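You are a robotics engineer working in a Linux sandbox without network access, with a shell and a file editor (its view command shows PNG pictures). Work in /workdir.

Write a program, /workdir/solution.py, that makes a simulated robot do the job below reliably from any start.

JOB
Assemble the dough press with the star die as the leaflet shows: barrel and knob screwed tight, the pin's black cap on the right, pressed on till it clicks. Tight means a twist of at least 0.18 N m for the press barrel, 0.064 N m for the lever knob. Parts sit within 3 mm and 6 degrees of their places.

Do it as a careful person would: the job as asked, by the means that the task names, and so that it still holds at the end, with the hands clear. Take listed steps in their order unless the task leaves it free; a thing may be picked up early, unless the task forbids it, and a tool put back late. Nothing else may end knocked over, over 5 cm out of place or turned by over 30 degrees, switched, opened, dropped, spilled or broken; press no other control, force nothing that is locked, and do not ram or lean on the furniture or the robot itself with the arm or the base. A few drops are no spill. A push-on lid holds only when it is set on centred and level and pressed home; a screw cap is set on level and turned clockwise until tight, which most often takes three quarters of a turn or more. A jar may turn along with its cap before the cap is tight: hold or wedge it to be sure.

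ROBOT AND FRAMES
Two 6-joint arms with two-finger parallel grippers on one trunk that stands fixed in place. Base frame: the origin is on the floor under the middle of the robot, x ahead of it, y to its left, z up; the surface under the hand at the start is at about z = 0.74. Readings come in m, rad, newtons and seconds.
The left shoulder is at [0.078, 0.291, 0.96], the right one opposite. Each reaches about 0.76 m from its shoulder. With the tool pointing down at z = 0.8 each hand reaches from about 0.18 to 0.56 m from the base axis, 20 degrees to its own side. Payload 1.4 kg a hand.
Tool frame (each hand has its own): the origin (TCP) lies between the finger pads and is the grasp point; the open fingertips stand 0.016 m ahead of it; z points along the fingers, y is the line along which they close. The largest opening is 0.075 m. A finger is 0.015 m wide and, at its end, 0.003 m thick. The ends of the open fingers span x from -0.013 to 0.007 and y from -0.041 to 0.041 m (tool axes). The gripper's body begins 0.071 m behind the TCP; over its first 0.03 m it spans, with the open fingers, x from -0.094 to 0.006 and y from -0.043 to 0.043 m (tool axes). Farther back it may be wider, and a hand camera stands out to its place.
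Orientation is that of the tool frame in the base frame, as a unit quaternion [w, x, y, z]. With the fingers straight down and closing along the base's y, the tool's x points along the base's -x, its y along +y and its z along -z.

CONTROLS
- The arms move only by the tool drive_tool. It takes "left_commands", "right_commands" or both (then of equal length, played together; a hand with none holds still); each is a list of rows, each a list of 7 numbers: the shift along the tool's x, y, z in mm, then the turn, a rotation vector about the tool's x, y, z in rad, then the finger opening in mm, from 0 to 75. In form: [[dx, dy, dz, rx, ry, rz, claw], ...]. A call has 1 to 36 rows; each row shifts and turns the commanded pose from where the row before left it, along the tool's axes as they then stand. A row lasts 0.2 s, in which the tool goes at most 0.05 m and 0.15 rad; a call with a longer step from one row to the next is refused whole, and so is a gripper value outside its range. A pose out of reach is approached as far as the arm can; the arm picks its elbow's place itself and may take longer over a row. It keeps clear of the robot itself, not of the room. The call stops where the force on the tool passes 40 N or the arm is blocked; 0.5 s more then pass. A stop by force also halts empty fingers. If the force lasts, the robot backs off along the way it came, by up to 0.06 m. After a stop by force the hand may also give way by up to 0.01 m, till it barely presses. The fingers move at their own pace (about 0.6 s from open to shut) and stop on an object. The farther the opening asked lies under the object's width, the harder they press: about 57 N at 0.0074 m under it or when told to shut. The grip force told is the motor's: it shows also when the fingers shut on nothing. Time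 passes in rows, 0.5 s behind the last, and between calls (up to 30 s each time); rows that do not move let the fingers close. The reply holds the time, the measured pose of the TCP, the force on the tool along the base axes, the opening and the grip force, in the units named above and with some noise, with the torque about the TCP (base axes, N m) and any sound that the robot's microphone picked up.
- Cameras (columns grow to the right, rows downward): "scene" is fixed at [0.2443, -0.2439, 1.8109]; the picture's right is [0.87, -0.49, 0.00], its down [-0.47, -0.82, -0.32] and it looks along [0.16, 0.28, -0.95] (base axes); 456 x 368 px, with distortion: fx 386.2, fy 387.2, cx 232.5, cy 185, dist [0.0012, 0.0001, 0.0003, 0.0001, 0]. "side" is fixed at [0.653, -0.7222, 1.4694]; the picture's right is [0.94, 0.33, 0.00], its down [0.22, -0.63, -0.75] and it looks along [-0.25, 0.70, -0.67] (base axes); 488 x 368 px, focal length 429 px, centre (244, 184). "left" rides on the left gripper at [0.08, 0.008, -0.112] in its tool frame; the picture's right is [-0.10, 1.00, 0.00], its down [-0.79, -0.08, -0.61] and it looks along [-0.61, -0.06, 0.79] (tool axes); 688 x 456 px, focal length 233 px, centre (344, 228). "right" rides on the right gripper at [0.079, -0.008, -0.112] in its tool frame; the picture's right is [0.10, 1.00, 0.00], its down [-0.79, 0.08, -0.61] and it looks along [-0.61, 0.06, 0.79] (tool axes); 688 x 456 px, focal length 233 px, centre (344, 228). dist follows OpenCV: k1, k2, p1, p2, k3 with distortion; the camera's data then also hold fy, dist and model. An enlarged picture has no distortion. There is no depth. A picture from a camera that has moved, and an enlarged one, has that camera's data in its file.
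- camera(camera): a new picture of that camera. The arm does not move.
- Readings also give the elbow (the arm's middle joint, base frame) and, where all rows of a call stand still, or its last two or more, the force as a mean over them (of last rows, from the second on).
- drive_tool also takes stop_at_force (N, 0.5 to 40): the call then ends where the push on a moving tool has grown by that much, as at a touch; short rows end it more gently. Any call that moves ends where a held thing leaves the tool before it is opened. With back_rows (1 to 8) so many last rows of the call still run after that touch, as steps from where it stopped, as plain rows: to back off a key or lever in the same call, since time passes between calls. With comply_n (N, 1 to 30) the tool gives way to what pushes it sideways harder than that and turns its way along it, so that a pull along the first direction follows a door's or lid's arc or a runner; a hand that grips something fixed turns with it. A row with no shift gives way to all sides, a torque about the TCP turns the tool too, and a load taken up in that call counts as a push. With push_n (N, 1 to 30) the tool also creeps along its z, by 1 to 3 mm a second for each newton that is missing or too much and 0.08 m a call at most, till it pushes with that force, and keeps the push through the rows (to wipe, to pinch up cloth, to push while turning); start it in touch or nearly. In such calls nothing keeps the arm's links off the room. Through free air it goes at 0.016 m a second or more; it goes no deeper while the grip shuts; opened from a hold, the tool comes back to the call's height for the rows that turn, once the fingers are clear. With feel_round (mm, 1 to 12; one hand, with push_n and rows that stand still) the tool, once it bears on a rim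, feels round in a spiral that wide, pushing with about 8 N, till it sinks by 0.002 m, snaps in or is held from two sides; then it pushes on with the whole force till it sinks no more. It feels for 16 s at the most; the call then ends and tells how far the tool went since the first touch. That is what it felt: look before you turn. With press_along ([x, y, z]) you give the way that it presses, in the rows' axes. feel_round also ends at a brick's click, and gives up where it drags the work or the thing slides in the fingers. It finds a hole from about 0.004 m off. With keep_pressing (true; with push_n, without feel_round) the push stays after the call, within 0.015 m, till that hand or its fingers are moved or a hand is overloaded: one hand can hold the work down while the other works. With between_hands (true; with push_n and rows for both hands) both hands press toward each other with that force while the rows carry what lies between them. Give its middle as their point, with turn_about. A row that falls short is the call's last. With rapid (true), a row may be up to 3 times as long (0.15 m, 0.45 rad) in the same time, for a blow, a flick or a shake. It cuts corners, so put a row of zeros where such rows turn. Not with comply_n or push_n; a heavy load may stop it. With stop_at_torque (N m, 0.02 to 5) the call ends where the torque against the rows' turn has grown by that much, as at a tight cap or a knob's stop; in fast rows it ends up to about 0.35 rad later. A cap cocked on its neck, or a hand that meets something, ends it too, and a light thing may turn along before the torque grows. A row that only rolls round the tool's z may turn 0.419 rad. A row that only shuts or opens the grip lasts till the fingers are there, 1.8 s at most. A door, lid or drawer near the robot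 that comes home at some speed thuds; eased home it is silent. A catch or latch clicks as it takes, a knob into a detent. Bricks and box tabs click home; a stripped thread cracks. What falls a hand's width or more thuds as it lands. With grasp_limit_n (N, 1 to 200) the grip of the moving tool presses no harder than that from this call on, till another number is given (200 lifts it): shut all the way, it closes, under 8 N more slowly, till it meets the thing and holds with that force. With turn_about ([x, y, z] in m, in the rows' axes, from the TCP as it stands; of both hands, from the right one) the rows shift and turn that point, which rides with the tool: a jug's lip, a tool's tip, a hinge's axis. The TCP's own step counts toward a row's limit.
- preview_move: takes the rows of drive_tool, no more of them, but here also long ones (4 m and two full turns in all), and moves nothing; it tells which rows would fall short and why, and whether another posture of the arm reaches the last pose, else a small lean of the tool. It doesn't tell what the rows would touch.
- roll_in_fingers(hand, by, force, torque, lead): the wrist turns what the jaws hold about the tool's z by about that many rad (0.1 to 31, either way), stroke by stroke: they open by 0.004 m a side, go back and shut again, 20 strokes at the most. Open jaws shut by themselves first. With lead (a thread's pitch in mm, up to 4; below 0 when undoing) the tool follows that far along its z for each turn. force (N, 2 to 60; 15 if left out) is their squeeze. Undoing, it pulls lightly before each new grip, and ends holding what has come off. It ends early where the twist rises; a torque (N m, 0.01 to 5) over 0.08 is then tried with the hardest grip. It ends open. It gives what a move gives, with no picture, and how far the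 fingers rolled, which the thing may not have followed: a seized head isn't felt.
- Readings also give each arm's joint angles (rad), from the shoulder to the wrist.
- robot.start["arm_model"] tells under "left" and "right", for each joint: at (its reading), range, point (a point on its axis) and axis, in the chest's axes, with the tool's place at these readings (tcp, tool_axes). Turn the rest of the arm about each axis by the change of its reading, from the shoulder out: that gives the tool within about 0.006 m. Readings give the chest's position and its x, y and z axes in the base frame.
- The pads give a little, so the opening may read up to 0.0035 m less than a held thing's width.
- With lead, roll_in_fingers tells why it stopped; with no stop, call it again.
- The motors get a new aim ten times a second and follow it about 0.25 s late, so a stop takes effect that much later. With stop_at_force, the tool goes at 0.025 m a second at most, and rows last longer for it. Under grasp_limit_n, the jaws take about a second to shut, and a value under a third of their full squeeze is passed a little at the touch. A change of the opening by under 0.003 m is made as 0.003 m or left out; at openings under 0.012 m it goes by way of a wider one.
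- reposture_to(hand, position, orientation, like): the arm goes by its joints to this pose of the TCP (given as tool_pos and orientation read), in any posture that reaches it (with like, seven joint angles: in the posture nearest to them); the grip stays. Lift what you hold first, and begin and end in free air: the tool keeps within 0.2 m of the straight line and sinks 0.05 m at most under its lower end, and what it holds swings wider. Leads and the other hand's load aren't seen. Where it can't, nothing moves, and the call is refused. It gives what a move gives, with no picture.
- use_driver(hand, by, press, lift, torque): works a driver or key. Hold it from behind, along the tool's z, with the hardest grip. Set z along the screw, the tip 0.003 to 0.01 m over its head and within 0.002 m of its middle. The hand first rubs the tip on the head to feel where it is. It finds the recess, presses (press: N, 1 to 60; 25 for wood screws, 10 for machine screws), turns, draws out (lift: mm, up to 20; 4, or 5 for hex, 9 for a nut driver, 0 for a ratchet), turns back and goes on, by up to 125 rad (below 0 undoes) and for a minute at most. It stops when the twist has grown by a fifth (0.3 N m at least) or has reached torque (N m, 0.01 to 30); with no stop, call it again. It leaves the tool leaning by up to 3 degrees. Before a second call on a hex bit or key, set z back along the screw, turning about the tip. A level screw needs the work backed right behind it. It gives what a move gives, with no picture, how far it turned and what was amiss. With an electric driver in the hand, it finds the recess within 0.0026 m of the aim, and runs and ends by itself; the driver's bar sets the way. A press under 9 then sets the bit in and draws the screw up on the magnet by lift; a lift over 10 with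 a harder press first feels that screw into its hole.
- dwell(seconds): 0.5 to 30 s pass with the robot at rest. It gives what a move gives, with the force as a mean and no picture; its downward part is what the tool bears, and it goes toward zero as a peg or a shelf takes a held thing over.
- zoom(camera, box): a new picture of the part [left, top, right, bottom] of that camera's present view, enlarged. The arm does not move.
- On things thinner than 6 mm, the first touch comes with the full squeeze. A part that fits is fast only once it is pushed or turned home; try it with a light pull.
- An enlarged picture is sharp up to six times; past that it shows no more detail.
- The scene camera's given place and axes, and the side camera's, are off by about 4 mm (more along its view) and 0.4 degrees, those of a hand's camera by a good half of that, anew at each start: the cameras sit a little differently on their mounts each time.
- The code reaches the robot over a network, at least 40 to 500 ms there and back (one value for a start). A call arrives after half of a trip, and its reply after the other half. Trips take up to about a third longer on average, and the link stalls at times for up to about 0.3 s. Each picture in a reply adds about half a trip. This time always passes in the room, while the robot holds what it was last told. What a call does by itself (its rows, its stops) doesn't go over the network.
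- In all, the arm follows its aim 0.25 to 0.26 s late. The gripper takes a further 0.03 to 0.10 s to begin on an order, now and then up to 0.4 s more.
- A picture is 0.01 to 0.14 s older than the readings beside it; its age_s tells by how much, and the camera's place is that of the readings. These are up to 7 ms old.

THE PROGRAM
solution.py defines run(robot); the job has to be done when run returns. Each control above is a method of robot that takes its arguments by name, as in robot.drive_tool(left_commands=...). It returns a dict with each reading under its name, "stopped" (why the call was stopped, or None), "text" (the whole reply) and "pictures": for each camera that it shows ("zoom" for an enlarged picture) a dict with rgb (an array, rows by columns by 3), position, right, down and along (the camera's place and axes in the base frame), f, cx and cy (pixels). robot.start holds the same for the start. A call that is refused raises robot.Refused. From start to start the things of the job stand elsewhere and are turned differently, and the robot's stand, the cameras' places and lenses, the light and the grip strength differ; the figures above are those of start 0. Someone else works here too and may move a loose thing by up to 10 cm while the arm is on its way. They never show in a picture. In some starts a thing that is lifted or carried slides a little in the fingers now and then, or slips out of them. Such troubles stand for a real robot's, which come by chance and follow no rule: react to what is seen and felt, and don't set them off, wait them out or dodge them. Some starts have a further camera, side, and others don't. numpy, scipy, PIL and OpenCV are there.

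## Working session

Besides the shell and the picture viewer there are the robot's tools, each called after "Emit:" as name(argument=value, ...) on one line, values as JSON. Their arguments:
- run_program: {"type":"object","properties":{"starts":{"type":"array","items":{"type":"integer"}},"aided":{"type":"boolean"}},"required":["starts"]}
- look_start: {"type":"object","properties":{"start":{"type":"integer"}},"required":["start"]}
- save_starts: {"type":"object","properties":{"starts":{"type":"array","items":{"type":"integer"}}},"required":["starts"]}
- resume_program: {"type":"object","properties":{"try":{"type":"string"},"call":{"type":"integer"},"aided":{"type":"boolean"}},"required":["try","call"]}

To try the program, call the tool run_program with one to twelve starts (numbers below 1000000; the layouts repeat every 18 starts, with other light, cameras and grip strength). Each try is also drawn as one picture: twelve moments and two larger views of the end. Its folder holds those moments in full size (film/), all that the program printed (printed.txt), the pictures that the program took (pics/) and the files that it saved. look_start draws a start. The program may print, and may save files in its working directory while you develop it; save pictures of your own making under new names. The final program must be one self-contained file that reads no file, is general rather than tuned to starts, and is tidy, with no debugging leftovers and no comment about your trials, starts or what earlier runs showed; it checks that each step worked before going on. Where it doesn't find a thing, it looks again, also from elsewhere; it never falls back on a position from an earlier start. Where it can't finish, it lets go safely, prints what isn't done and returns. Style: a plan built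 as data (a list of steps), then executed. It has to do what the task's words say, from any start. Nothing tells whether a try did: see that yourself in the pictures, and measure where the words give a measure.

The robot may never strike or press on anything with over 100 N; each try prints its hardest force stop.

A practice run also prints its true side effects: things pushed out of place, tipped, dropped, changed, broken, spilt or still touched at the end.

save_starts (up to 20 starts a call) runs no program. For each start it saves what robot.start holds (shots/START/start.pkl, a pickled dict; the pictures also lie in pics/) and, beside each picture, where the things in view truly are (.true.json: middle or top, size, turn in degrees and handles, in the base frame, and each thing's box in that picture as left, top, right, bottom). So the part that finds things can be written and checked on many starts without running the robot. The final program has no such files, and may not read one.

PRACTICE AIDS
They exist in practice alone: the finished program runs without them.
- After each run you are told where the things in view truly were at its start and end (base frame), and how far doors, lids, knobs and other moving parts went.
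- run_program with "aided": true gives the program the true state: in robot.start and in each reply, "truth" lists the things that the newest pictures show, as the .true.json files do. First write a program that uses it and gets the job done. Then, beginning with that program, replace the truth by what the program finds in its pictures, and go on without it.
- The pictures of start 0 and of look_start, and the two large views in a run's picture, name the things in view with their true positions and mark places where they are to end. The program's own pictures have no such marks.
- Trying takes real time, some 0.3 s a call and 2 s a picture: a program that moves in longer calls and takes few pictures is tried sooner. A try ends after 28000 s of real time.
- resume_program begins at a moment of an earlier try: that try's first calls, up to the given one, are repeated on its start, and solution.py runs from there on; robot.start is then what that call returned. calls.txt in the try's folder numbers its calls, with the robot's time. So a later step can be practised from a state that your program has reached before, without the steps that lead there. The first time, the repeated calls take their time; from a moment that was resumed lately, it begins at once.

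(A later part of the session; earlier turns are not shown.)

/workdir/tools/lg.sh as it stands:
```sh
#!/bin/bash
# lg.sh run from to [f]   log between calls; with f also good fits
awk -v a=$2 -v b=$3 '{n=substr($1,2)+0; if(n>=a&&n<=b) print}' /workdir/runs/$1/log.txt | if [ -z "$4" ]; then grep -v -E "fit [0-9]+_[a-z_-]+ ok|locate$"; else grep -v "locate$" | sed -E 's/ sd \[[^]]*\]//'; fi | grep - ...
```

View /workdir/runs/041_start46/film.png

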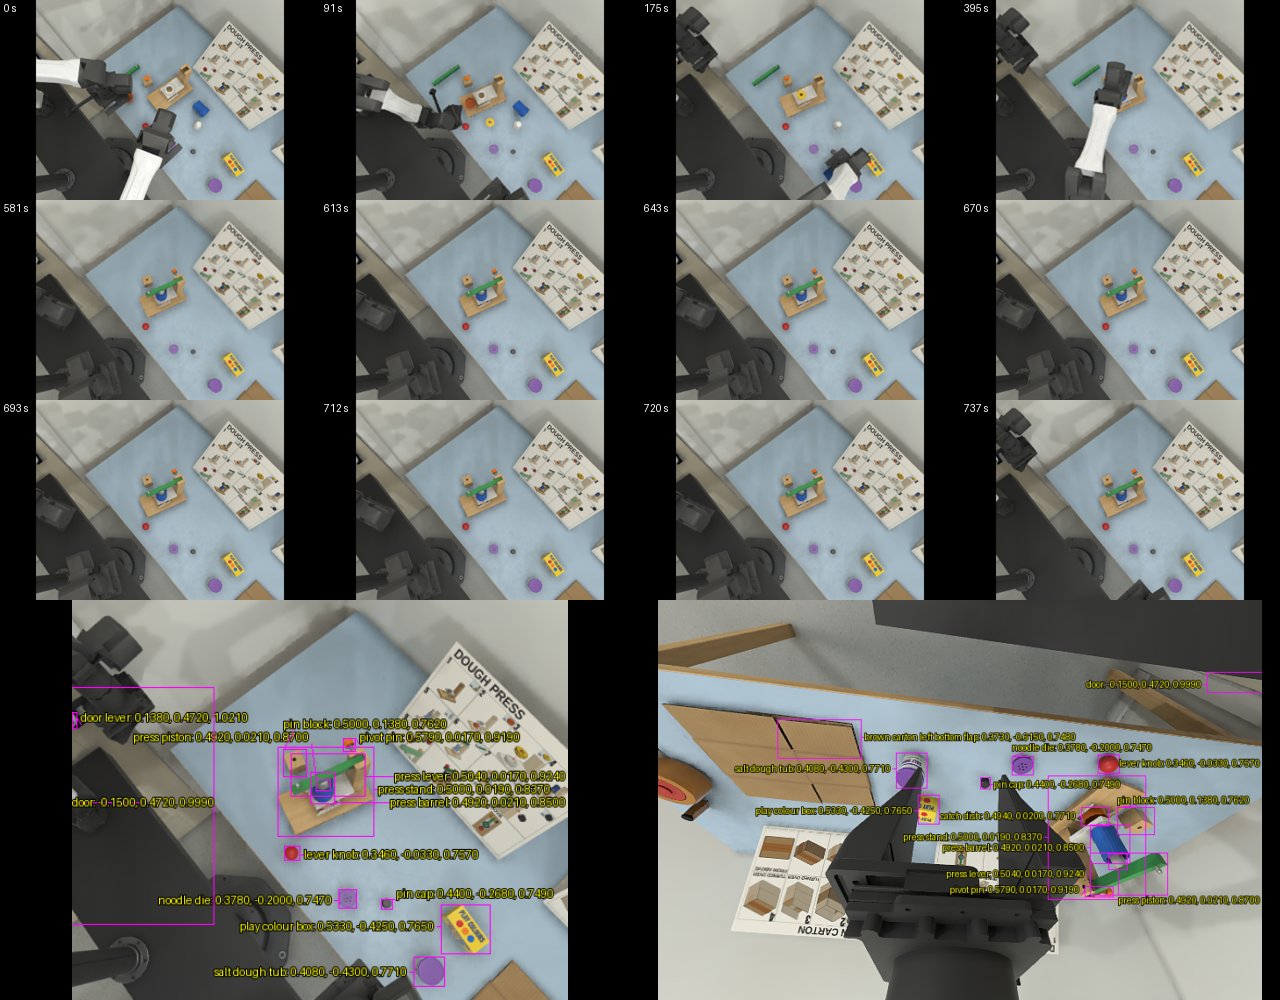

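```bash
cd /workdir; awk '$1>=383 && $1<=440' runs/041_start46/moves.txt | cut -c1-230; tools/lg.sh 041_start46 400 540 f | cut -c1-200 | grep -v "fit 0" | head -60
```

```text
384 {} left n8 claw 0 pos [567.2  34.9 933.9] F [0.5 1.4 0.5] T [-0.04  0.04  0.  ] gap 20.5 grip 58.1
387 {} left n3 claw 0 pos [567.2  35.1 933.7] F [ 0.4  1.2 -0.9] T [-0.01  0.02 -0.02] gap 20.5 grip 57.7
388 {} left n1 claw 34 pos [567.3  35.3 933.7] F [-0.3  0.2 -0.9] T [-0.02 -0.01  0.03] gap 34.6 grip 0.1
389 {} left n4 claw 34 pos [576.   58.2 937.9] F [-2.1  0.8  0.5] T [0.   0.01 0.04] gap 34.6 grip 0.1
390 {} right n3 claw 0 pos [581.4 -11.8 834.8] F [-4.3  0.2  0.2] T [ 0.25 -0.21 -0.1 ] gap 35.9 grip 34.2
391 {} right n1 claw 58 pos [581.4 -11.8 835.1] F [-1.5 -0.5  0.6] T [-0.01  0.    0.01] gap 58.0 grip 0.0
392 {} right n6 claw 58 pos [572.1 -55.2 858.5] F [ 1.   0.3 -1.2] T [ 0.    0.   -0.02] gap 58.0 grip 0.0
395 {} left n25 claw 34 pos [543.5  40.  984.3] F [-1.1  0.3 -0.2] T [-0.05 -0.02 -0.01] gap 34.6 grip 0.0
398 {} left n3 claw 34 pos [544.4  39.8 985.5] F [ 0.2  0.2 -0.8] T [0.01 0.01 0.  ] gap 34.6 grip 0.0
401 {} left n3 claw 34 pos [545.   39.  988.9] F [ 2.1 -1.   0.8] T [-0.01  0.   -0.02] gap 34.6 grip 0.0
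402 {} right n3 claw 58 pos [571.8 -56.6 858.8] F [-1.7 -0.8 -0.2] T [ 0.01  0.   -0.02] gap 58.0 grip 0.1
403 {} left n15 claw 34 pos [ 112.5  178.9 1010.8] F [ 1.8 -1.4  0.6] T [-0.01  0.   -0.01] gap 34.6 grip 0.0
404 {} right n19 claw 58 pos [ 111.8 -181.3 1008.4] F [ 0.9 -0.6 -0.6] T [0.02 0.03 0.03] gap 58.0 grip 0.0
413 {} left n12 claw 34 pos [ 280.4  157.4 1009.7] F [ 0.8 -0.6  0.8] T [0.07 0.05 0.  ] gap 34.6 grip 0.0
416 {} left n12 claw 34 pos [ 112.3  177.5 1011.2] F [0.  0.3 0.2] T [-0.01  0.    0.02] gap 34.6 grip 0.2
419 {} right n10 claw 58 pos [ 228.7 -125.6  973.5] F [ 0.4  0.5 -0.3] T [-0.04  0.02  0.01] gap 58.0 grip 0.0
421 {} right n10 claw 58 pos [ 112.  -179.7 1008. ] F [-0.8 -0.5 -1. ] T [ 0.01 -0.04  0.  ] gap 58.0 grip 0.3
424 {} left n14 claw 34 pos [241.4 269.1 995.8] F [ 0.7 -1.3  0.6] T [-0.02 -0.01 -0.01] gap 34.6 grip 0.0
427 {} left n14 claw 34 pos [ 108.4  176.8 1011.2] F [-0.6  1.2 -1. ] T [-0.01 -0.01  0.04] gap 34.6 grip 0.1
430 {} right n11 claw 58 pos [ 218.  -246.1  974.7] F [-0.9  2.   0.5] T [-0.02  0.03  0.01] gap 58.0 grip 0.1
432 {} left n3 claw 34 pos [ 106.   174.5 1011.2] F [ 0.2  0.2 -1.2] T [0.04 0.02 0.01] gap 34.6 grip 0.1
433 {} right n3 claw 58 pos [ 218.1 -245.8  974.2] F [-0.1  0.  -1.1] T [ 0.    0.   -0.02] gap 58.0 grip 0.0
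434 {} right n9 claw 58 pos [ 111.3 -180.2 1009.3] F [-0.5 -1.  -0.4] T [-0.03  0.    0.02] gap 58.0 grip 0.0
[400 568s] TROUBLE the pin does not sit right inspect<insert_pin
[400 568s] PRINT trouble with 'push the pin in from the left': the pin does not sit right
[406 581s] survey .. 
[408 581s] STEP 10 push the pin in from the left cpu 43
[430 608s] LAG right off 34 [-141. -103. 103. -120. -68. -41.] [[1.0, -1.0, 0.0, -2.0, -3.0, -1.0], [6.0, 10.0, 6.0, 5.0, 7.0, 2.0]] travel
[431 608s] TROUBLE the right arm did not get where it was sent check_arrival<ca<go<travel<survey<find<fetch<insert_pin
[431 608s] PRINT trouble with 'push the pin in from the left': the right arm did not get where it was sent
[436 613s] survey .. 
[436 613s] STEP 10 push the pin in from the left cpu 47
[475 659s] TROUBLE not found: pin survey<find<fetch<insert_pin
[475 659s] PRINT trouble with 'push the pin in from the left': not found: pin
[479 662s] survey .. 
[481 662s] STEP 10 push the pin in from the left cpu 53
[509 696s] LAG left off 11 [29. 0. 0. -7. 1. 15.] [[-0.0, -4.0, -8.0, 0.0, -2.0, -1.0], [2.0, 13.0, 11.0, 4.0, 2.0, 5.0]] travel
[520 709s] TROUBLE not found: pin survey<find<fetch<insert_pin
[520 709s] PRINT trouble with 'push the pin in from the left': not found: pin
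[524 712s] survey .. 
[524 712s] STEP 10 push the pin in from the left cpu 59
[525 712s] plan_haul pin .. 
[525 712s] TROUBLE no way to take the pin fetch<insert_pin
[525 712s] PRINT trouble with 'push the pin in from the left': no way to take the pin
[528 715s] survey .. 
[528 715s] plan_haul pin .. 
[528 715s] plan_haul pin .. 
[528 715s] plan_haul pin .. 
[528 715s] plan_haul pin .. 
[529 715s] plan_haul pin .. 
[529 715s] plan_haul pin .. 
[529 715s] plan_haul pin .. 
[529 715s] plan_haul pin .. 
[529 715s] plan_haul pin .. 
[529 715s] plan_haul pin .. 
[529 715s] plan_haul pin .. 
[529 715s] plan_haul pin .. 
[529 715s] plan_haul pin .. 
[529 715s] plan_haul pin .. 
[529 715s] plan_haul pin .. 
[529 715s] plan_haul pin .. 
[529 715s] plan_haul pin .. 
[529 715s] plan_haul pin .. 
[529 715s] plan_haul pin .. 
[529 715s] plan_haul pin .. 
[529 715s] plan_haul pin .. 
[529 715s] plan_haul pin .. 
[529 715s] plan_haul pin .. 
[529 715s] plan_haul pin .. 
[529 715s] plan_haul pin .. 
[529 715s] plan_haul pin .. 
[529 715s] plan_haul pin .. 
[529 715s] plan_haul pin .. 
[529 715s] plan_haul pin .. 
[529 715s] plan_haul pin .. 
[529 715s] plan_haul pin .. 
[529 715s] plan_haul pin .. 
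[529 715s] plan_haul pin .. 
[529 715s] plan_haul pin .. 
[529 715s] plan_haul pin .. 
[529 715s] plan_haul pin .. 
[529 715s] plan_haul pin .. 
[529 715s] plan_haul pin .. 
```

```bash
cd /workdir; cat src/h_survey.py; cat src/f_arms.py
```

```text
# ---------------------------------------------------------------- finding things

GRID = np.stack(np.meshgrid(np.arange(150.0, 901, 5), np.arange(-480.0, 481, 5), [TABLE_Z], indexing="ij"), -1)[:, :, 0]


def on_grid(values, places):
    """The values of the grid's cells at some places, or 0 beyond it."""
    cells = ((places[..., :2] - GRID[0, 0, :2])[..., ::-1] / 5).astype(np.float32)
    found = cv2.remap(values.astype(np.float32), cells.reshape(len(cells), -1, 2), None, cv2.INTER_LINEAR)
    return found.reshape(places.shape[:-1])


def disc(radius):
    return cv2.getStructuringElement(cv2.MORPH_ELLIPSE, (2 * radius + 1,) * 2)


class Backdrop:
    """The boards that lean back behind the work: for each y of the grid, the x at which they meet the table."""

    def __init__(self):
        self.foot = np.full(GRID.shape[1], GRID[-1, 0, 0])

    def beyond(self, points):
        return points[..., 0] - np.interp(points[..., 1], GRID[0, :, 1], self.foot)

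    def gaps(self, balls):
        return np.minimum(0.82 * (0.7 * (balls[:, 2] - TABLE_Z) - self.beyond(balls)) - balls[:, 3], ROOMY)


class Scan:
    """A whole view from one camera, in which things are sought."""

    def __init__(self, cell, arm=None):
        self.cell, self.arm = cell, arm
        self.view = cell.look(arm) if arm else cell.picture("scene")
        self.features = self.view.features(cv2.GaussianBlur(self.view.rgb, (0, 0), 0.6))
        self.open = np.ones(self.features.shape[:2], np.uint8)
        for hider in (other for other in cell.arms.values() if other is not arm):
            balls = hider.balls(hider.joints, load=hider.load)[0]
            depths = (balls[:, :3] - self.view.eye) @ self.view.at[:3, 2]
            for pixel, radius, depth in zip(self.view.pixels(balls[:, :3]), balls[:, 3], depths):
                if depth > 60:
                    cv2.circle(self.open, tuple(pixel.astype(int).tolist()), int(self.view.f[0] * (radius + 10) / depth), 0, -1)
        if arm:
            self.open[self.covered([Body(hand_shapes(arm.gap), arm.tool)], 4)] = 0
        self.bare, self.within = self.table_top()

    def covered(self, bodies, margin, paints=PAINTS):
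        """The pixels that those shapes of some bodies cover which have one of these paints."""
        mask = np.zeros_like(self.open)
        for body, shape in ((body, shape) for body in bodies for shape in body.shapes if shape.paint in paints):
            points = carry(body.at, shape.balls()[:, :3] if isinstance(shape, Turned) else shape.corners)
            cv2.fillConvexPoly(mask, cv2.convexHull(self.view.pixels(points).clip(-3000, 3000).round().astype(np.int32)), 1)
        return cv2.dilate(mask, disc(margin)) > 0

    def like(self, paint):
        return likeness(self.features, PAINT_VALUES[PAINT_INDEX[paint]], 0.55).astype(np.float32)

    def from_above(self, image):
        return cv2.remap(image.astype(np.float32), self.view.pixels(GRID).astype(np.float32), None, cv2.INTER_LINEAR) > 0.5

    def table_top(self):
        """The cells of the grid that show bare table, and those that lie within its edges."""
        red, blue, light = np.moveaxis(self.features, -1, 0)
        bare = self.from_above((blue - red > -0.14) & (np.maximum(np.abs(red), np.abs(blue)) < 0.22) & (light > -0.7) & (self.open > 0))
        count, labels, stats, _ = cv2.connectedComponentsWithStats(cv2.erode(bare.astype(np.uint8), disc(3)))
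        points = np.argwhere((labels > 0) & (stats[labels, cv2.CC_STAT_AREA] > 300))[:, ::-1]
        within = np.zeros(bare.shape, np.uint8)
        if len(points):
            cv2.fillConvexPoly(within, cv2.convexHull(points.astype(np.int32)), 1)
        return bare, cv2.dilate(within, disc(2)) > 0

    def map_backdrop(self):
        shown = self.from_above(self.open * ~self.covered(self.cell.bodies(), 2))
        pale = self.from_above(self.like("white")) & ~self.bare & shown & (GRID[..., 0] > 560) & (GRID[..., 1] < 300)
        board = cv2.morphologyEx(cv2.morphologyEx(pale.astype(np.uint8), cv2.MORPH_OPEN, disc(1)), cv2.MORPH_CLOSE, disc(2))
        count, labels, stats, _ = cv2.connectedComponentsWithStats(board)
        board = (stats[labels, cv2.CC_STAT_AREA] > 500) & (labels > 0)
        foot = np.where(board, GRID[..., 0], GRID[-1, 0, 0]).min(0)
        self.cell.backdrop.foot = minimum_filter1d(median_filter(foot, 15), 17) - 3

    def map_clutter(self):
        """Takes whatever else stands on the table for a prism as high as the parts are."""
        cell = self.cell
        shown = self.from_above(self.open * ~self.covered(cell.bodies(), 3))
        occupied = shown & self.within & ~self.bare & (cell.backdrop.beyond(GRID) < -10)
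        count, labels = cv2.connectedComponents(cv2.morphologyEx(occupied.astype(np.uint8), cv2.MORPH_OPEN, disc(3)))
        outlines = [GRID[cv2.dilate((labels == label).astype(np.uint8), disc(2)) > 0] for label in range(1, count)]
        cell.clutter = [Body([Convex("white", np.r_[points, points + 66 * EZ])], np.eye(4))
                        for points in (points[ConvexHull(points[:, :2]).vertices] for points in outlines)]
        edged = np.pad((self.within & self.from_above(self.open)).astype(np.uint8), 1)
        cell.inland = np.maximum(cell.inland, 5 * cv2.distanceTransform(edged, cv2.DIST_L2, 5)[1:-1, 1:-1])

    def patches(self, name, like):
        """The pixels in the middle of the likeliest patches of a thing's paint."""
        size = np.ptp(telltale(name).corners, axis=0)[:2].prod() ** 0.5
        blur = max(0.3 * size * self.view.f[0] / (self.view.eye[2] - TABLE_Z), 1.0)
        heap = cv2.GaussianBlur(like, (0, 0), blur) - 0.7 * cv2.GaussianBlur(like, (0, 0), 2.5 * blur)
        peaks = np.argwhere((heap == cv2.dilate(heap, disc(int(2 * blur)))) & (heap > max(0.06, 0.3 * heap.max())))
        return peaks[np.argsort(-heap[tuple(peaks.T)])[:4], ::-1]

    def match(self, body, paint, like, others):
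        """Slides a body over the table to where its paint best covers a patch; returns how well, and the pose."""
        pixels = self.view.pixels(body.corners())
        middle, step = (pixels.min(0) + pixels.max(0)) / 2, max(np.ptp(pixels, axis=0).max() / 30, 0.7)
        grid = middle + step * np.stack(np.meshgrid(*[np.arange(-32, 33)] * 2), -1)
        _, number, paints = self.view.cast([body] + others, grid[14:-14, 14:-14].reshape(-1, 2))
        mask = ((number >= 0) & (number < len(body.shapes)) & (paints == PAINT_INDEX[paint])).reshape(37, 37).astype(np.float32)
        patch = cv2.remap(like, grid.astype(np.float32), None, cv2.INTER_LINEAR)
        merits = cv2.matchTemplate(patch, 1.8 * mask - 0.8 * cv2.dilate(mask, disc(3)), cv2.TM_CCORR) / max(mask.sum(), 20)
        best = np.array(np.unravel_index(merits.argmax(), merits.shape))[::-1] - 14
        a, b = self.view.at_height([middle, middle + step * best], body.corners()[:, 2].mean())
        return merits.max(), shift(*b - a) @ body.at

    def support(self, pixel, height):
        """The pose of the spot, on the table or on the stand's base, under a point that is seen at some height."""
        x, y, _ = place = self.view.at_height(pixel, TABLE_Z + BASE_TOP + height)
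        if self.cell.knows("stand") and (np.abs(carry(invert(self.cell.stand), place)[:2]) < BASE_HALF).all():
            return on_table(x, y) @ shift(z=BASE_TOP)
        return on_table(*self.view.at_height(pixel, TABLE_Z + height)[:2])

    def guesses(self, name):
        """Poses that a thing may have, the likeliest first."""
        cell, paint = self.cell, telltale(name).paint
        others = cell.bodies([name] + ([] if cell.knows("stand") else ["stand", *cell.mounted]))
        alike = [other for other, value in PAINTS.items() if likeness(np.array(value), PAINT_VALUES[PAINT_INDEX[paint]]) > 0.2]
        like = self.like(paint) * self.open * ~self.covered(others, 1, alike)
        places = self.view.at_height(np.stack(np.meshgrid(*map(np.arange, self.view.size)), -1), TABLE_Z + 15)
        like *= on_grid((self.within | (cell.inland > 0)).astype(np.float32), places) * (cell.backdrop.beyond(places) < 5)
        pixels, found = self.patches(name, like), []
        if name == "block" and "pin" in cell.loose:
            pixels = np.r_[pixels, [self.view.pixels(carry(cell.loose["pin"], (0, 0, 17)))]]
        for pixel, rest in itertools.product(pixels, RESTS[name] + TOPPLED.get(name, []) * (name in cell.familiar)):
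            middle = middle_of(name, rest)
            spot = self.support(pixel, middle[2])
            yaws = [0] if is_round(name, rest) else np.arange(0, 90 if name == "block" else 360, 15) * DEG
            tried = [self.match(showing(name, spot @ turn(EZ, yaw) @ shift(*-middle[:2]) @ rest), paint, like, others) for yaw in yaws]
            merits = np.array([merit for merit, _ in tried])
            found += [tried[i] for i in np.flatnonzero(merits == maximum_filter1d(merits, 7, mode="wrap"))]
        mirages = [at for seen, at in cell.mirages if seen == name and not self.arm]
        found = [(merit, at) for merit, at in found if not any(is_near(name, at, mirage) for mirage in mirages)]
        least = max([0.2] + [0.6 * merit for merit, _ in found])
        return [at for merit, at in sorted(found, key=lambda pair: -pair[0])[:14] if merit > least]

    def locate(self, name):
        """The pose of a thing, made out in enlarged views of its likeliest places, or None."""
        cell, best, view = self.cell, None, None
        riders = cell.mounted if name == "stand" else {}
        for at in self.guesses(name):
            body = showing(name, at)
            if view is None or not view.inside(view.pixels(body.corners())).all():
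                view = cell.look(self.arm, [body], 30) if self.arm else cell.picture("scene", self.view, around([body], 30), 5.0)
            others = cell.hiding([name, *riders]) + [Body(SHAPES[rider], at @ seat) for rider, seat in riders.items()]
            fit = Fit([view], body, on_its_support(body, 4.0, 6.0), others)
            if fit.good and fit.merit > 0.42 and (best is None or fit.merit > best.merit):
                best = fit
        return best and best.at

    def presence(self, name):
        """From 0 to 1: how well a loose thing still shows in its place; 1 if that place is hidden."""
        body = showing(name, self.cell.loose[name])
        if not self.view.inside(self.view.pixels(body.corners().mean(0))) or not self.open[self.covered([body], 0)].all():
            return 1.0
        cover, shown = self.view.cover(body, self.cell.bodies([name]))
        return cover if shown > 0.6 else 1.0

    def update(self, wary=False):
        """Seeks whatever is unknown or has left its place; if wary, also what may have shifted."""
        cell = self.cell
        for name, presence in [(name, self.presence(name)) for name in cell.loose]:
            if presence < 0.2:
                del cell.loose[name]
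            elif wary and presence < 0.7 and (at := self.locate(name)) is not None and not is_near(name, at, cell.loose[name]):
                cell.loose[name] = at
                cell.unsure.add(name)
        for name in RESTS:
            at = None if cell.knows(name) or (cell.lost_stand and name != "stand") else self.locate(name)
            if at is not None and name == "stand":
                cell.calibration.set_stand(at, 5.0 if self.arm or cell.calibration.learned else 1.0)
                cell.lost_stand = False
            elif at is not None:
                cell.loose[name] = at
                (cell.unsure if name in cell.familiar else cell.familiar).add(name)


def middle_of(name, at):
    return carry(at, telltale(name).corners.mean(0))


def is_near(name, a, b):
    return np.linalg.norm(middle_of(name, a) - middle_of(name, b)) < 14


def viewpoints(cell, arm, target, distances=(110, 150, 200)):
    """Free tool poses from which a hand's camera sees a place, and their postures."""
    heading = np.arctan2(target[1] - 300 * SIDES[arm.hand], target[0] - 60)
    tools = np.array([shift(*target) @ down(heading + yaw * DEG, pitch * DEG, lean * DEG) @ shift(20, 0, -distance)
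                      for yaw, pitch, lean, distance in itertools.product(range(-45, 46, 15), range(0, 51, 10), (-20, 0, 20), distances)])
    joints = arm.joints_for(tools)
    tools = tools[(joint_room(joints) > 0.15) & (np.abs(np.nan_to_num(joints[:, 5])) < 1.3)]
    if len(tools):
        tools = tools[np.minimum(*cell.clearance(arm, arm.joints_for(tools), later=True)) > 24]
    return tools, arm.joints_for(tools)


LOOKOUTS = [(380, 60), (400, 260), (560, 130)]


def overview(cell, wary=False):
    """Takes in the scene camera's view, with the hands out of its way."""
    for arm in sorted(cell.arms.values(), key=lambda arm: not arm.part):
        with suppress(Trouble):
            cell.rest(arm, PARKED if arm.part else TUCKED)
    scan = Scan(cell)
    if not cell.inland.any():
        scan.map_backdrop()
    scan.update(wary)
    if cell.knows("stand") and not any(arm.part for arm in cell.arms.values()):
        scan.map_backdrop()
        scan.map_clutter()


def survey(cell, wanted):
    """Finds everything with the scene camera; the hands' cameras go on to seek those wanted things that it misses."""
    overview(cell, wary=True)
    for (x, y), arm in itertools.product(LOOKOUTS, cell.arms.values()):
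        if arm.part or all(map(cell.knows, wanted)):
            continue
        tools, joints = viewpoints(cell, arm, (x, y * SIDES[arm.hand], TABLE_Z + 90), (170, 220))
        high = tools[:, 2, 3] > TABLE_Z + POST_TOP + 40
        if high.any():
            cell.travel(arm, tools[high][np.argmax(joint_room(joints[high]) + cell.random.normal(0, 0.1, high.sum()))])
            Scan(cell, arm).update()
            overview(cell)
    missing = [name for name in wanted if not cell.knows(name)]
    if missing:
        cell.mirages.clear()
        raise Trouble("not found: " + ", ".join(missing))


HOLES = {"cap": [UPRIGHT], "knob": [UPRIGHT], "barrel": [],
         "lever": [shift(8 * side, 72, 11) @ turn(EY, -90 * DEG * side) for side in (1, -1)]}


def hole_evidence(view, at, others):
    """Positive if a view shows a dark hole that leads along a pose's z, negative if it should but does not."""
    facing = at[:3, 2] @ unit(at[:3, 3] - view.eye)
    hole, rim = (view.pixels(carry(at, np.concatenate([along_circle(r, 1.0)[0] for r in radii]))) for radii in ((1.5, 2.7), (7,)))
    if facing < 0.2 or not view.inside(rim).all() or view.cast(others, hole)[0].min() < np.linalg.norm(at[:3, 3] - view.eye):
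        return 0.0
    inner, outer = (colour_features(view.sample(pixels[None])[0])[:, 2] for pixels in (hole, rim))
    return (np.clip((np.percentile(outer, 30) - inner.mean()) / 0.2, 0, 2) - 0.7) * min(2 * facing, 1)


def stud_evidence(view, at, others):
    """Positive if a view shows the stud of a lever at this pose, negative if it should but does not."""
    bar, stud = (Body([shape], at) for shape in SHAPES["lever"])
    fit = Fit([view], stud, freedom(0.7, 0), others + [bar], search=False)
    return (2 * fit.support - 0.8) * min(fit.count / 15, 1)


def rate_poses(cell, view, name, poses, likeliest):
    """Marks for the poses that a loose part may have; the view's own offset is found with the likeliest."""
    body, others = Body(SHAPES[name], likeliest), cell.hiding([name])
    offset = shift(*middle_of(name, Fit([view], body, on_its_support(body, 6.0, 2.0), others).at) - middle_of(name, likeliest))
    bodies = [Body(SHAPES[name], offset @ at) for at in poses]
    fits = [Fit([view], body, on_its_support(body, 3.0, 4.0), others, search=False) for body in bodies]
    return np.array([fit.support + 0.3 * sum(hole_evidence(view, fit.at @ hole, others) for hole in HOLES[name])
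                     + 0.3 * (name == "lever" and stud_evidence(view, fit.at, others)) for fit in fits])


def examine(cell, name):
    """Makes out from several sides how a part lies that may have toppled."""
    found, rests = cell.loose[name], RESTS[name] + TOPPLED[name]
    spot, middle = found @ invert(nearest_rest(name, found)), middle_of(name, found)
    turnings = 30 if name in ("cap", "knob") else 2
    poses = [spot @ turn(EZ, 2 * np.pi * i / turnings) @ rest for rest in rests for i in range(1 if is_round(name, rest) else turnings)]
    marks, sights = 0.1 * (np.arange(len(poses)) == 0), [EZ]
    for _ in range(4):
        choices = [(arm, tool) for arm in cell.arms.values() if not arm.part for tool in viewpoints(cell, arm, middle, (70, 110))[0]]
        if not choices:
            raise Trouble(f"no way to look at the {name}")
        ways = unit([(tool @ arm.mount)[:3, 3] - middle for arm, tool in choices])
        index = np.argmax(cdist(ways, sights).min(1) + np.abs(ways @ found[:3, 2]) + cell.random.normal(0, 0.03, len(ways)))
        cell.travel(*choices[index])
        sights.append(ways[index])
        marks = marks + rate_poses(cell, cell.look(choices[index][0], [Body(SHAPES[name], found)], 25), name, poses, found)
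        found = poses[marks.argmax()]
    cell.loose[name] = found
    if found[2, 2] > 0.99:
        cell.unsure.discard(name)


# ---------------------------------------------------------------- where the hands truly are

def root(covariance):
    """Rows whose sum, each taken a normally distributed number of times, has this covariance."""
    return np.linalg.cholesky(covariance).T


def spread(shifts, turns_in_degrees):
    return np.diag(np.r_[np.broadcast_to(shifts, 3), np.broadcast_to(turns_in_degrees, 3) * DEG] ** 2)


class Calibration:
    """A Kalman filter for what the readings miss, fed by views of the stand.

    For each arm it holds the joints' offsets and gains, the foot's place and the camera's mount; then the stand's place.
    """
    ARM_SPREAD = np.r_[np.array([1, 1, 1, 2.5, 2, 2.5]) * DEG, [0.012] * 6, 7, 7, 3, 2.2, 2.2, 2.2, [0.25 * DEG] * 3]
    TYPICAL_JOINTS = np.array([0, 0.7, -0.2, 0.8, 0, 0])
    SLICES = {"left": slice(0, 21), "right": slice(21, 42)}

    def __init__(self):
        self.state, self.learned = np.zeros(45), False
        self.covariance = np.diag(np.r_[self.ARM_SPREAD, self.ARM_SPREAD, 0, 0, 0] ** 2)

    def frames(self, hand, joints, state=None):
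        own = (self.state if state is None else state)[self.SLICES[hand]]
        true_joints = joints + own[:6] + own[6:12] * (joints - self.TYPICAL_JOINTS)
        return [shift(*own[12:15]) @ frame for frame in joint_frames(hand, true_joints)]

    def joints(self, hand, tool):
        """What the joints read when the tool truly is at this pose."""
        own = self.state[self.SLICES[hand]]
        return (joints_for(hand, shift(*-own[12:15]) @ tool) - own[:6] + own[6:12] * self.TYPICAL_JOINTS) / (1 + own[6:12])

    def camera(self, arm, state=None):
        own = (self.state if state is None else state)[self.SLICES[arm.hand]]
        return self.frames(arm.hand, arm.joints, state)[-1] @ arm.mount @ step_pose(own[15:21])

    def set_stand(self, at, doubt):
        self.state[42:] = at[0, 3], at[1, 3], yaw_of(at)
        self.covariance[42:], self.covariance[:, 42:] = 0, 0
        self.doubt_stand(doubt)

    def doubt_stand(self, doubt):
        self.covariance[42:, 42:] += np.diag([doubt, doubt, doubt / 100]) ** 2

    def stand(self, state=None):
        return on_table(*(self.state if state is None else state)[42:])

    def rates(self, sight):
        """How a pose in a camera's frame, given as a function of the state, changes with the state."""
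        base = sight(self.state)
        return np.array([step_between(base, sight(self.state + step)) for step in 1e-4 * np.eye(45)]).T * 1e4

    def doubt(self, sight):
        rates = self.rates(sight)
        return rates @ self.covariance @ rates.T + spread(0.7, 0.2)

    def learn(self, sight, seen, doubt, remaining):
        """Takes in a seen pose, whose covariance was doubt before the fit and is remaining after it."""
        rates, before = self.rates(sight), self.state
        gain = self.covariance @ rates.T @ np.linalg.inv(doubt)
        for _ in range(3):
            self.state = before + gain @ (step_between(sight(self.state), seen) + rates @ (self.state - before))
        self.covariance, self.learned = self.covariance - gain @ (doubt - remaining) @ gain.T, True


# ---------------------------------------------------------------- the arms

OPEN = 75.0
STIFFNESS = np.array([80, 80, 80, 10, 10, 10])


class Lag:
    """How far each joint rests behind its aim: a bias, and the trail of its friction against its last motion."""

    def __init__(self):
        self.state = np.c_[np.zeros(6), [0.005, 0.012, 0.009, 0.008, 0.006, 0.006]]
        self.covariance = np.tile(np.diag([0.008, 0.003]) ** 2, (6, 1, 1))

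    def at(self, signs):
        return self.state[:, 0] + signs * self.state[:, 1]

    def doubt_bias(self):
        self.covariance[:, 0, 0] += 0.015 ** 2

    def forget_bias(self):
        self.state[:, 0], self.covariance[:, 0], self.covariance[:, :, 0] = 0, 0, 0
        self.covariance[:, 0, 0] = 0.006 ** 2

    def learn(self, signs, moved, lags):
        surprises = lags - self.at(signs)
        for j in np.flatnonzero((signs * moved > 0.002) | (signs * surprises > 0.004)):
            rates, doubt = np.array([1, signs[j]]), self.covariance[j] + np.eye(2) * 0.001 ** 2
            variance = rates @ doubt @ rates + 0.0035 ** 2
            gain = doubt @ rates / variance
            self.state[j] += gain * np.clip(surprises[j], -2.5 * variance ** 0.5, 2.5 * variance ** 0.5)
            self.covariance[j] = doubt - np.outer(gain, rates @ doubt)
        self.state = np.clip(self.state, [-0.03, 0.002], [0.03, 0.026])


class Arm:
    """An arm's readings and the joint angles it was last told (aim), which are only roughly known while it is adrift.

    It may carry a part, by one of that part's holds; load is its body in the tool frame.
    To get free of the work, it spreads its fingers to opening and goes straight to exit.
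    """

    def __init__(self, hand, start, calibration):
        self.hand, self.calibration, self.lag = hand, calibration, Lag()
        self.read(start)
        self.aim, self.claw, self.opening, self.exit = self.joints, OPEN, OPEN, None
        self.part, self.hold, self.load, self.adrift = None, None, None, True
        view = View(start["pictures"][hand])
        self.mount, self.field = invert(tool_at(hand, self.joints)) @ view.at, 0.95 * view.centre / view.f

    def read(self, reply):
        side, self.readings = SIDES[self.hand], reply[self.hand + "_joint angles"]
        joints = (np.delete(self.readings, 2) - np.pi / 2 * np.array([0, 0, 1, 0, 1, 0])) * [-side, 1, 1, 1, side, -side]
        place = tool_at(self.hand, joints)[:3, 3]
        rates = jacobian(self.hand, joints, place)[:3]
        self.joints = joints + np.linalg.pinv(rates) @ (reply[self.hand + "_tool_pos"] - place / 1000)
        self.gap = 1000 * reply[self.hand + "_finger_gap"]
        self.force, self.torque = np.array(reply[self.hand + "_force"]), np.array(reply[self.hand + "_torque"])

    @property
    def tool(self):
        return self.calibration.frames(self.hand, self.joints)[-1]

    @property
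    def engaged(self):
        return self.exit is not None

    @property
    def tip(self):
        """The point of the held part that goes in first, in the tool frame."""
        return carry(self.load.at, (0, 72 if self.part == "lever" else 0, 0))

    def joints_for(self, tool):
        return self.calibration.joints(self.hand, tool)

    def balls(self, joints, gap=None, load=None):
        """For a stack of postures, the balls that cover the arm, its hand and a load."""
        frames = self.calibration.frames(self.hand, np.atleast_2d(joints))
        carried = hand_balls(max(self.gap, self.claw) if gap is None else gap)
        carried = carried if load is None else np.r_[carried, load.balls()]
        return np.concatenate([carry_balls(frames[-1], carried), link_balls(frames)], 1)

    def gaps(self, balls, joints=None):
        """The free space between each ball and this arm, as it stands or in another posture."""
        own = self.balls(self.joints if joints is None else joints, load=self.load)[0]
        own = np.r_[own[own[:, 3] > 5], own[own[:, 3] <= 5][::5] + [0, 0, 0, 5]]
        out, reach = np.full(len(balls), ROOMY), balls[:, 3:] + 50 + ROOMY
        near = np.flatnonzero(((balls[:, :3] > own[:, :3].min(0) - reach) & (balls[:, :3] < own[:, :3].max(0) + reach)).all(1))
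        if len(near):
            out[near] = np.minimum((cdist(balls[near, :3], own[:, :3]) - own[:, 3]).min(1) - balls[near, 3], ROOMY)
        return out

    def line(self, tool, pace=10.0, about=(0, 0, 0)):
        """Postures, one a row, that take a point of the tool straight to its place at that pose, pace mm a row."""
        a, b = self.tool @ shift(*about), tool @ shift(*about)
        step = step_between(a, b)
        count = int(max(np.linalg.norm(step[:3]), 250 * np.linalg.norm(step[3:])) / pace) + 1
        return self.joints_for(np.array([a @ step_pose(step * (i + 1) / count) for i in range(count)]) @ invert(shift(*about)))

    def lead(self, path, knock=0.0):
        """Aims that make the joints follow a path in spite of friction, and the way in which each turns last.

        Slight knocks keep slow joints from sticking.
        """
        path = np.r_[[self.joints], path]
        signs = np.sign(np.diff(path, axis=0)) * (np.ptp(path, axis=0) > 0.002)
        signs = np.r_[signs[:1], signs]
        aims = path + self.lag.at(signs)
        if knock:
            aims = np.r_[aims + knock * signs * (-1) ** np.arange(len(aims))[::-1, None], aims[-1:]]
        return aims, signs[-1]

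    def strain(self, joints, force, about=(0, 0, 0), torque=(0, 0, 0)):
        """How far the aim has to lie beyond a posture for a point of the tool to exert a force (base axes)."""
        rates = jacobian(self.hand, joints, carry(tool_at(self.hand, joints), about))
        return rates.T @ np.r_[force, torque] / STIFFNESS

    def paced(self, aims):
        """The aims, with more between them where a step is too long for a row."""
        aims = np.r_[[self.aim], aims]
        while (counts := (row_lengths(self.hand, aims) / 49).astype(int) + 1).max() > 1:
            aims = np.concatenate([aims[:1]] + [np.linspace(a, b, count + 1)[1:] for a, b, count in zip(aims, aims[1:], counts)])
        return aims[1:]

    def rows(self, aims):
        tools = tool_at(self.hand, np.r_[[self.aim], aims])
        return [[*map(float, step_between(a, b)), float(self.claw)] for a, b in zip(tools, tools[1:])]


def row_lengths(hand, postures):
    """The tool's steps between postures in mm, with turns counted as the robot limits them."""
    tools = tool_at(hand, postures)
    steps = np.array([step_between(a, b) for a, b in zip(tools, tools[1:])])
    return np.maximum(np.linalg.norm(steps[:, :3], axis=1), 333 * np.linalg.norm(steps[:, 3:], axis=1))


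def eased(hand, postures, pace):
    """Postures, one a row, that lead through the given ones with a soft start and stop, at most pace mm a row."""
    fine = np.concatenate([postures[:1]] + [np.linspace(a, b, 13)[1:] for a, b in zip(postures, postures[1:])])
    way = np.r_[0, np.cumsum(row_lengths(hand, fine) + 1e-6)]
    speeds = np.ones(int(way[-1] / pace) + 2)
    speeds[[0, -1]] = 0.5
    marks = np.cumsum(speeds) / speeds.sum() * way[-1]
    return np.stack([np.interp(marks, way, column) for column in fine.T], 1)
```

```bash
cd /workdir; grep -n -E "^\[(42[7-9]|43[0-2]) " runs/041_start46/log.txt | cut -c1-250 | grep -v "fit 0"; grep -E "^ *(42[7-9]|43[0-2])\b" runs/041_start46/calls.txt | cut -c1-400; grep -h "text:" runs/04*/log.txt | sed -E 's/^\[[^]]*\] +//; s/[0-9.]+/N/g' | sort | uniq -c | sort -rn | head -20 | cut -c1-220; cat tools/lg.sh
```

```text
310:[430 608s]   LAG right off 34 [-141. -103.  103. -120.  -68.  -41.] [[1.0, -1.0, 0.0, -2.0, -3.0, -1.0], [6.0, 10.0, 6.0, 5.0, 7.0, 2.0]] travel
311:[431 608s] TROUBLE the right arm did not get where it was sent check_arrival<ca<go<travel<survey<find<fetch<insert_pin
312:[431 608s] PRINT trouble with 'push the pin in from the left': the right arm did not get where it was sent
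427 604.5 s drive_tool
428 604.6 s camera
429 604.9 s zoom
430 607.6 s drive_tool
431 608.4 s reposture_to
432 609.6 s drive_tool
      7 text: heard: snap
#!/bin/bash
# lg.sh run from to [f]   log between calls; with f also good fits
awk -v a=$2 -v b=$3 '{n=substr($1,2)+0; if(n>=a&&n<=b) print}' /workdir/runs/$1/log.txt | if [ -z "$4" ]; then grep -v -E "fit [0-9]+_[a-z_-]+ ok|locate$"; else grep -v "locate$" | sed -E 's/ sd \[[^]]*\]//'; fi | grep -v "PRINT done" | sed -E 's/ +/ /g; s/\[ /[/g; s/ \]/]/g; s/ -> None//' | cut -c1-190
```

```bash
cd /workdir; tools/py fv.py 041_start46 3 0.62 c385 c386 157 159 161 c393 2>&1 | tail -3
```

```text
(no output)
```

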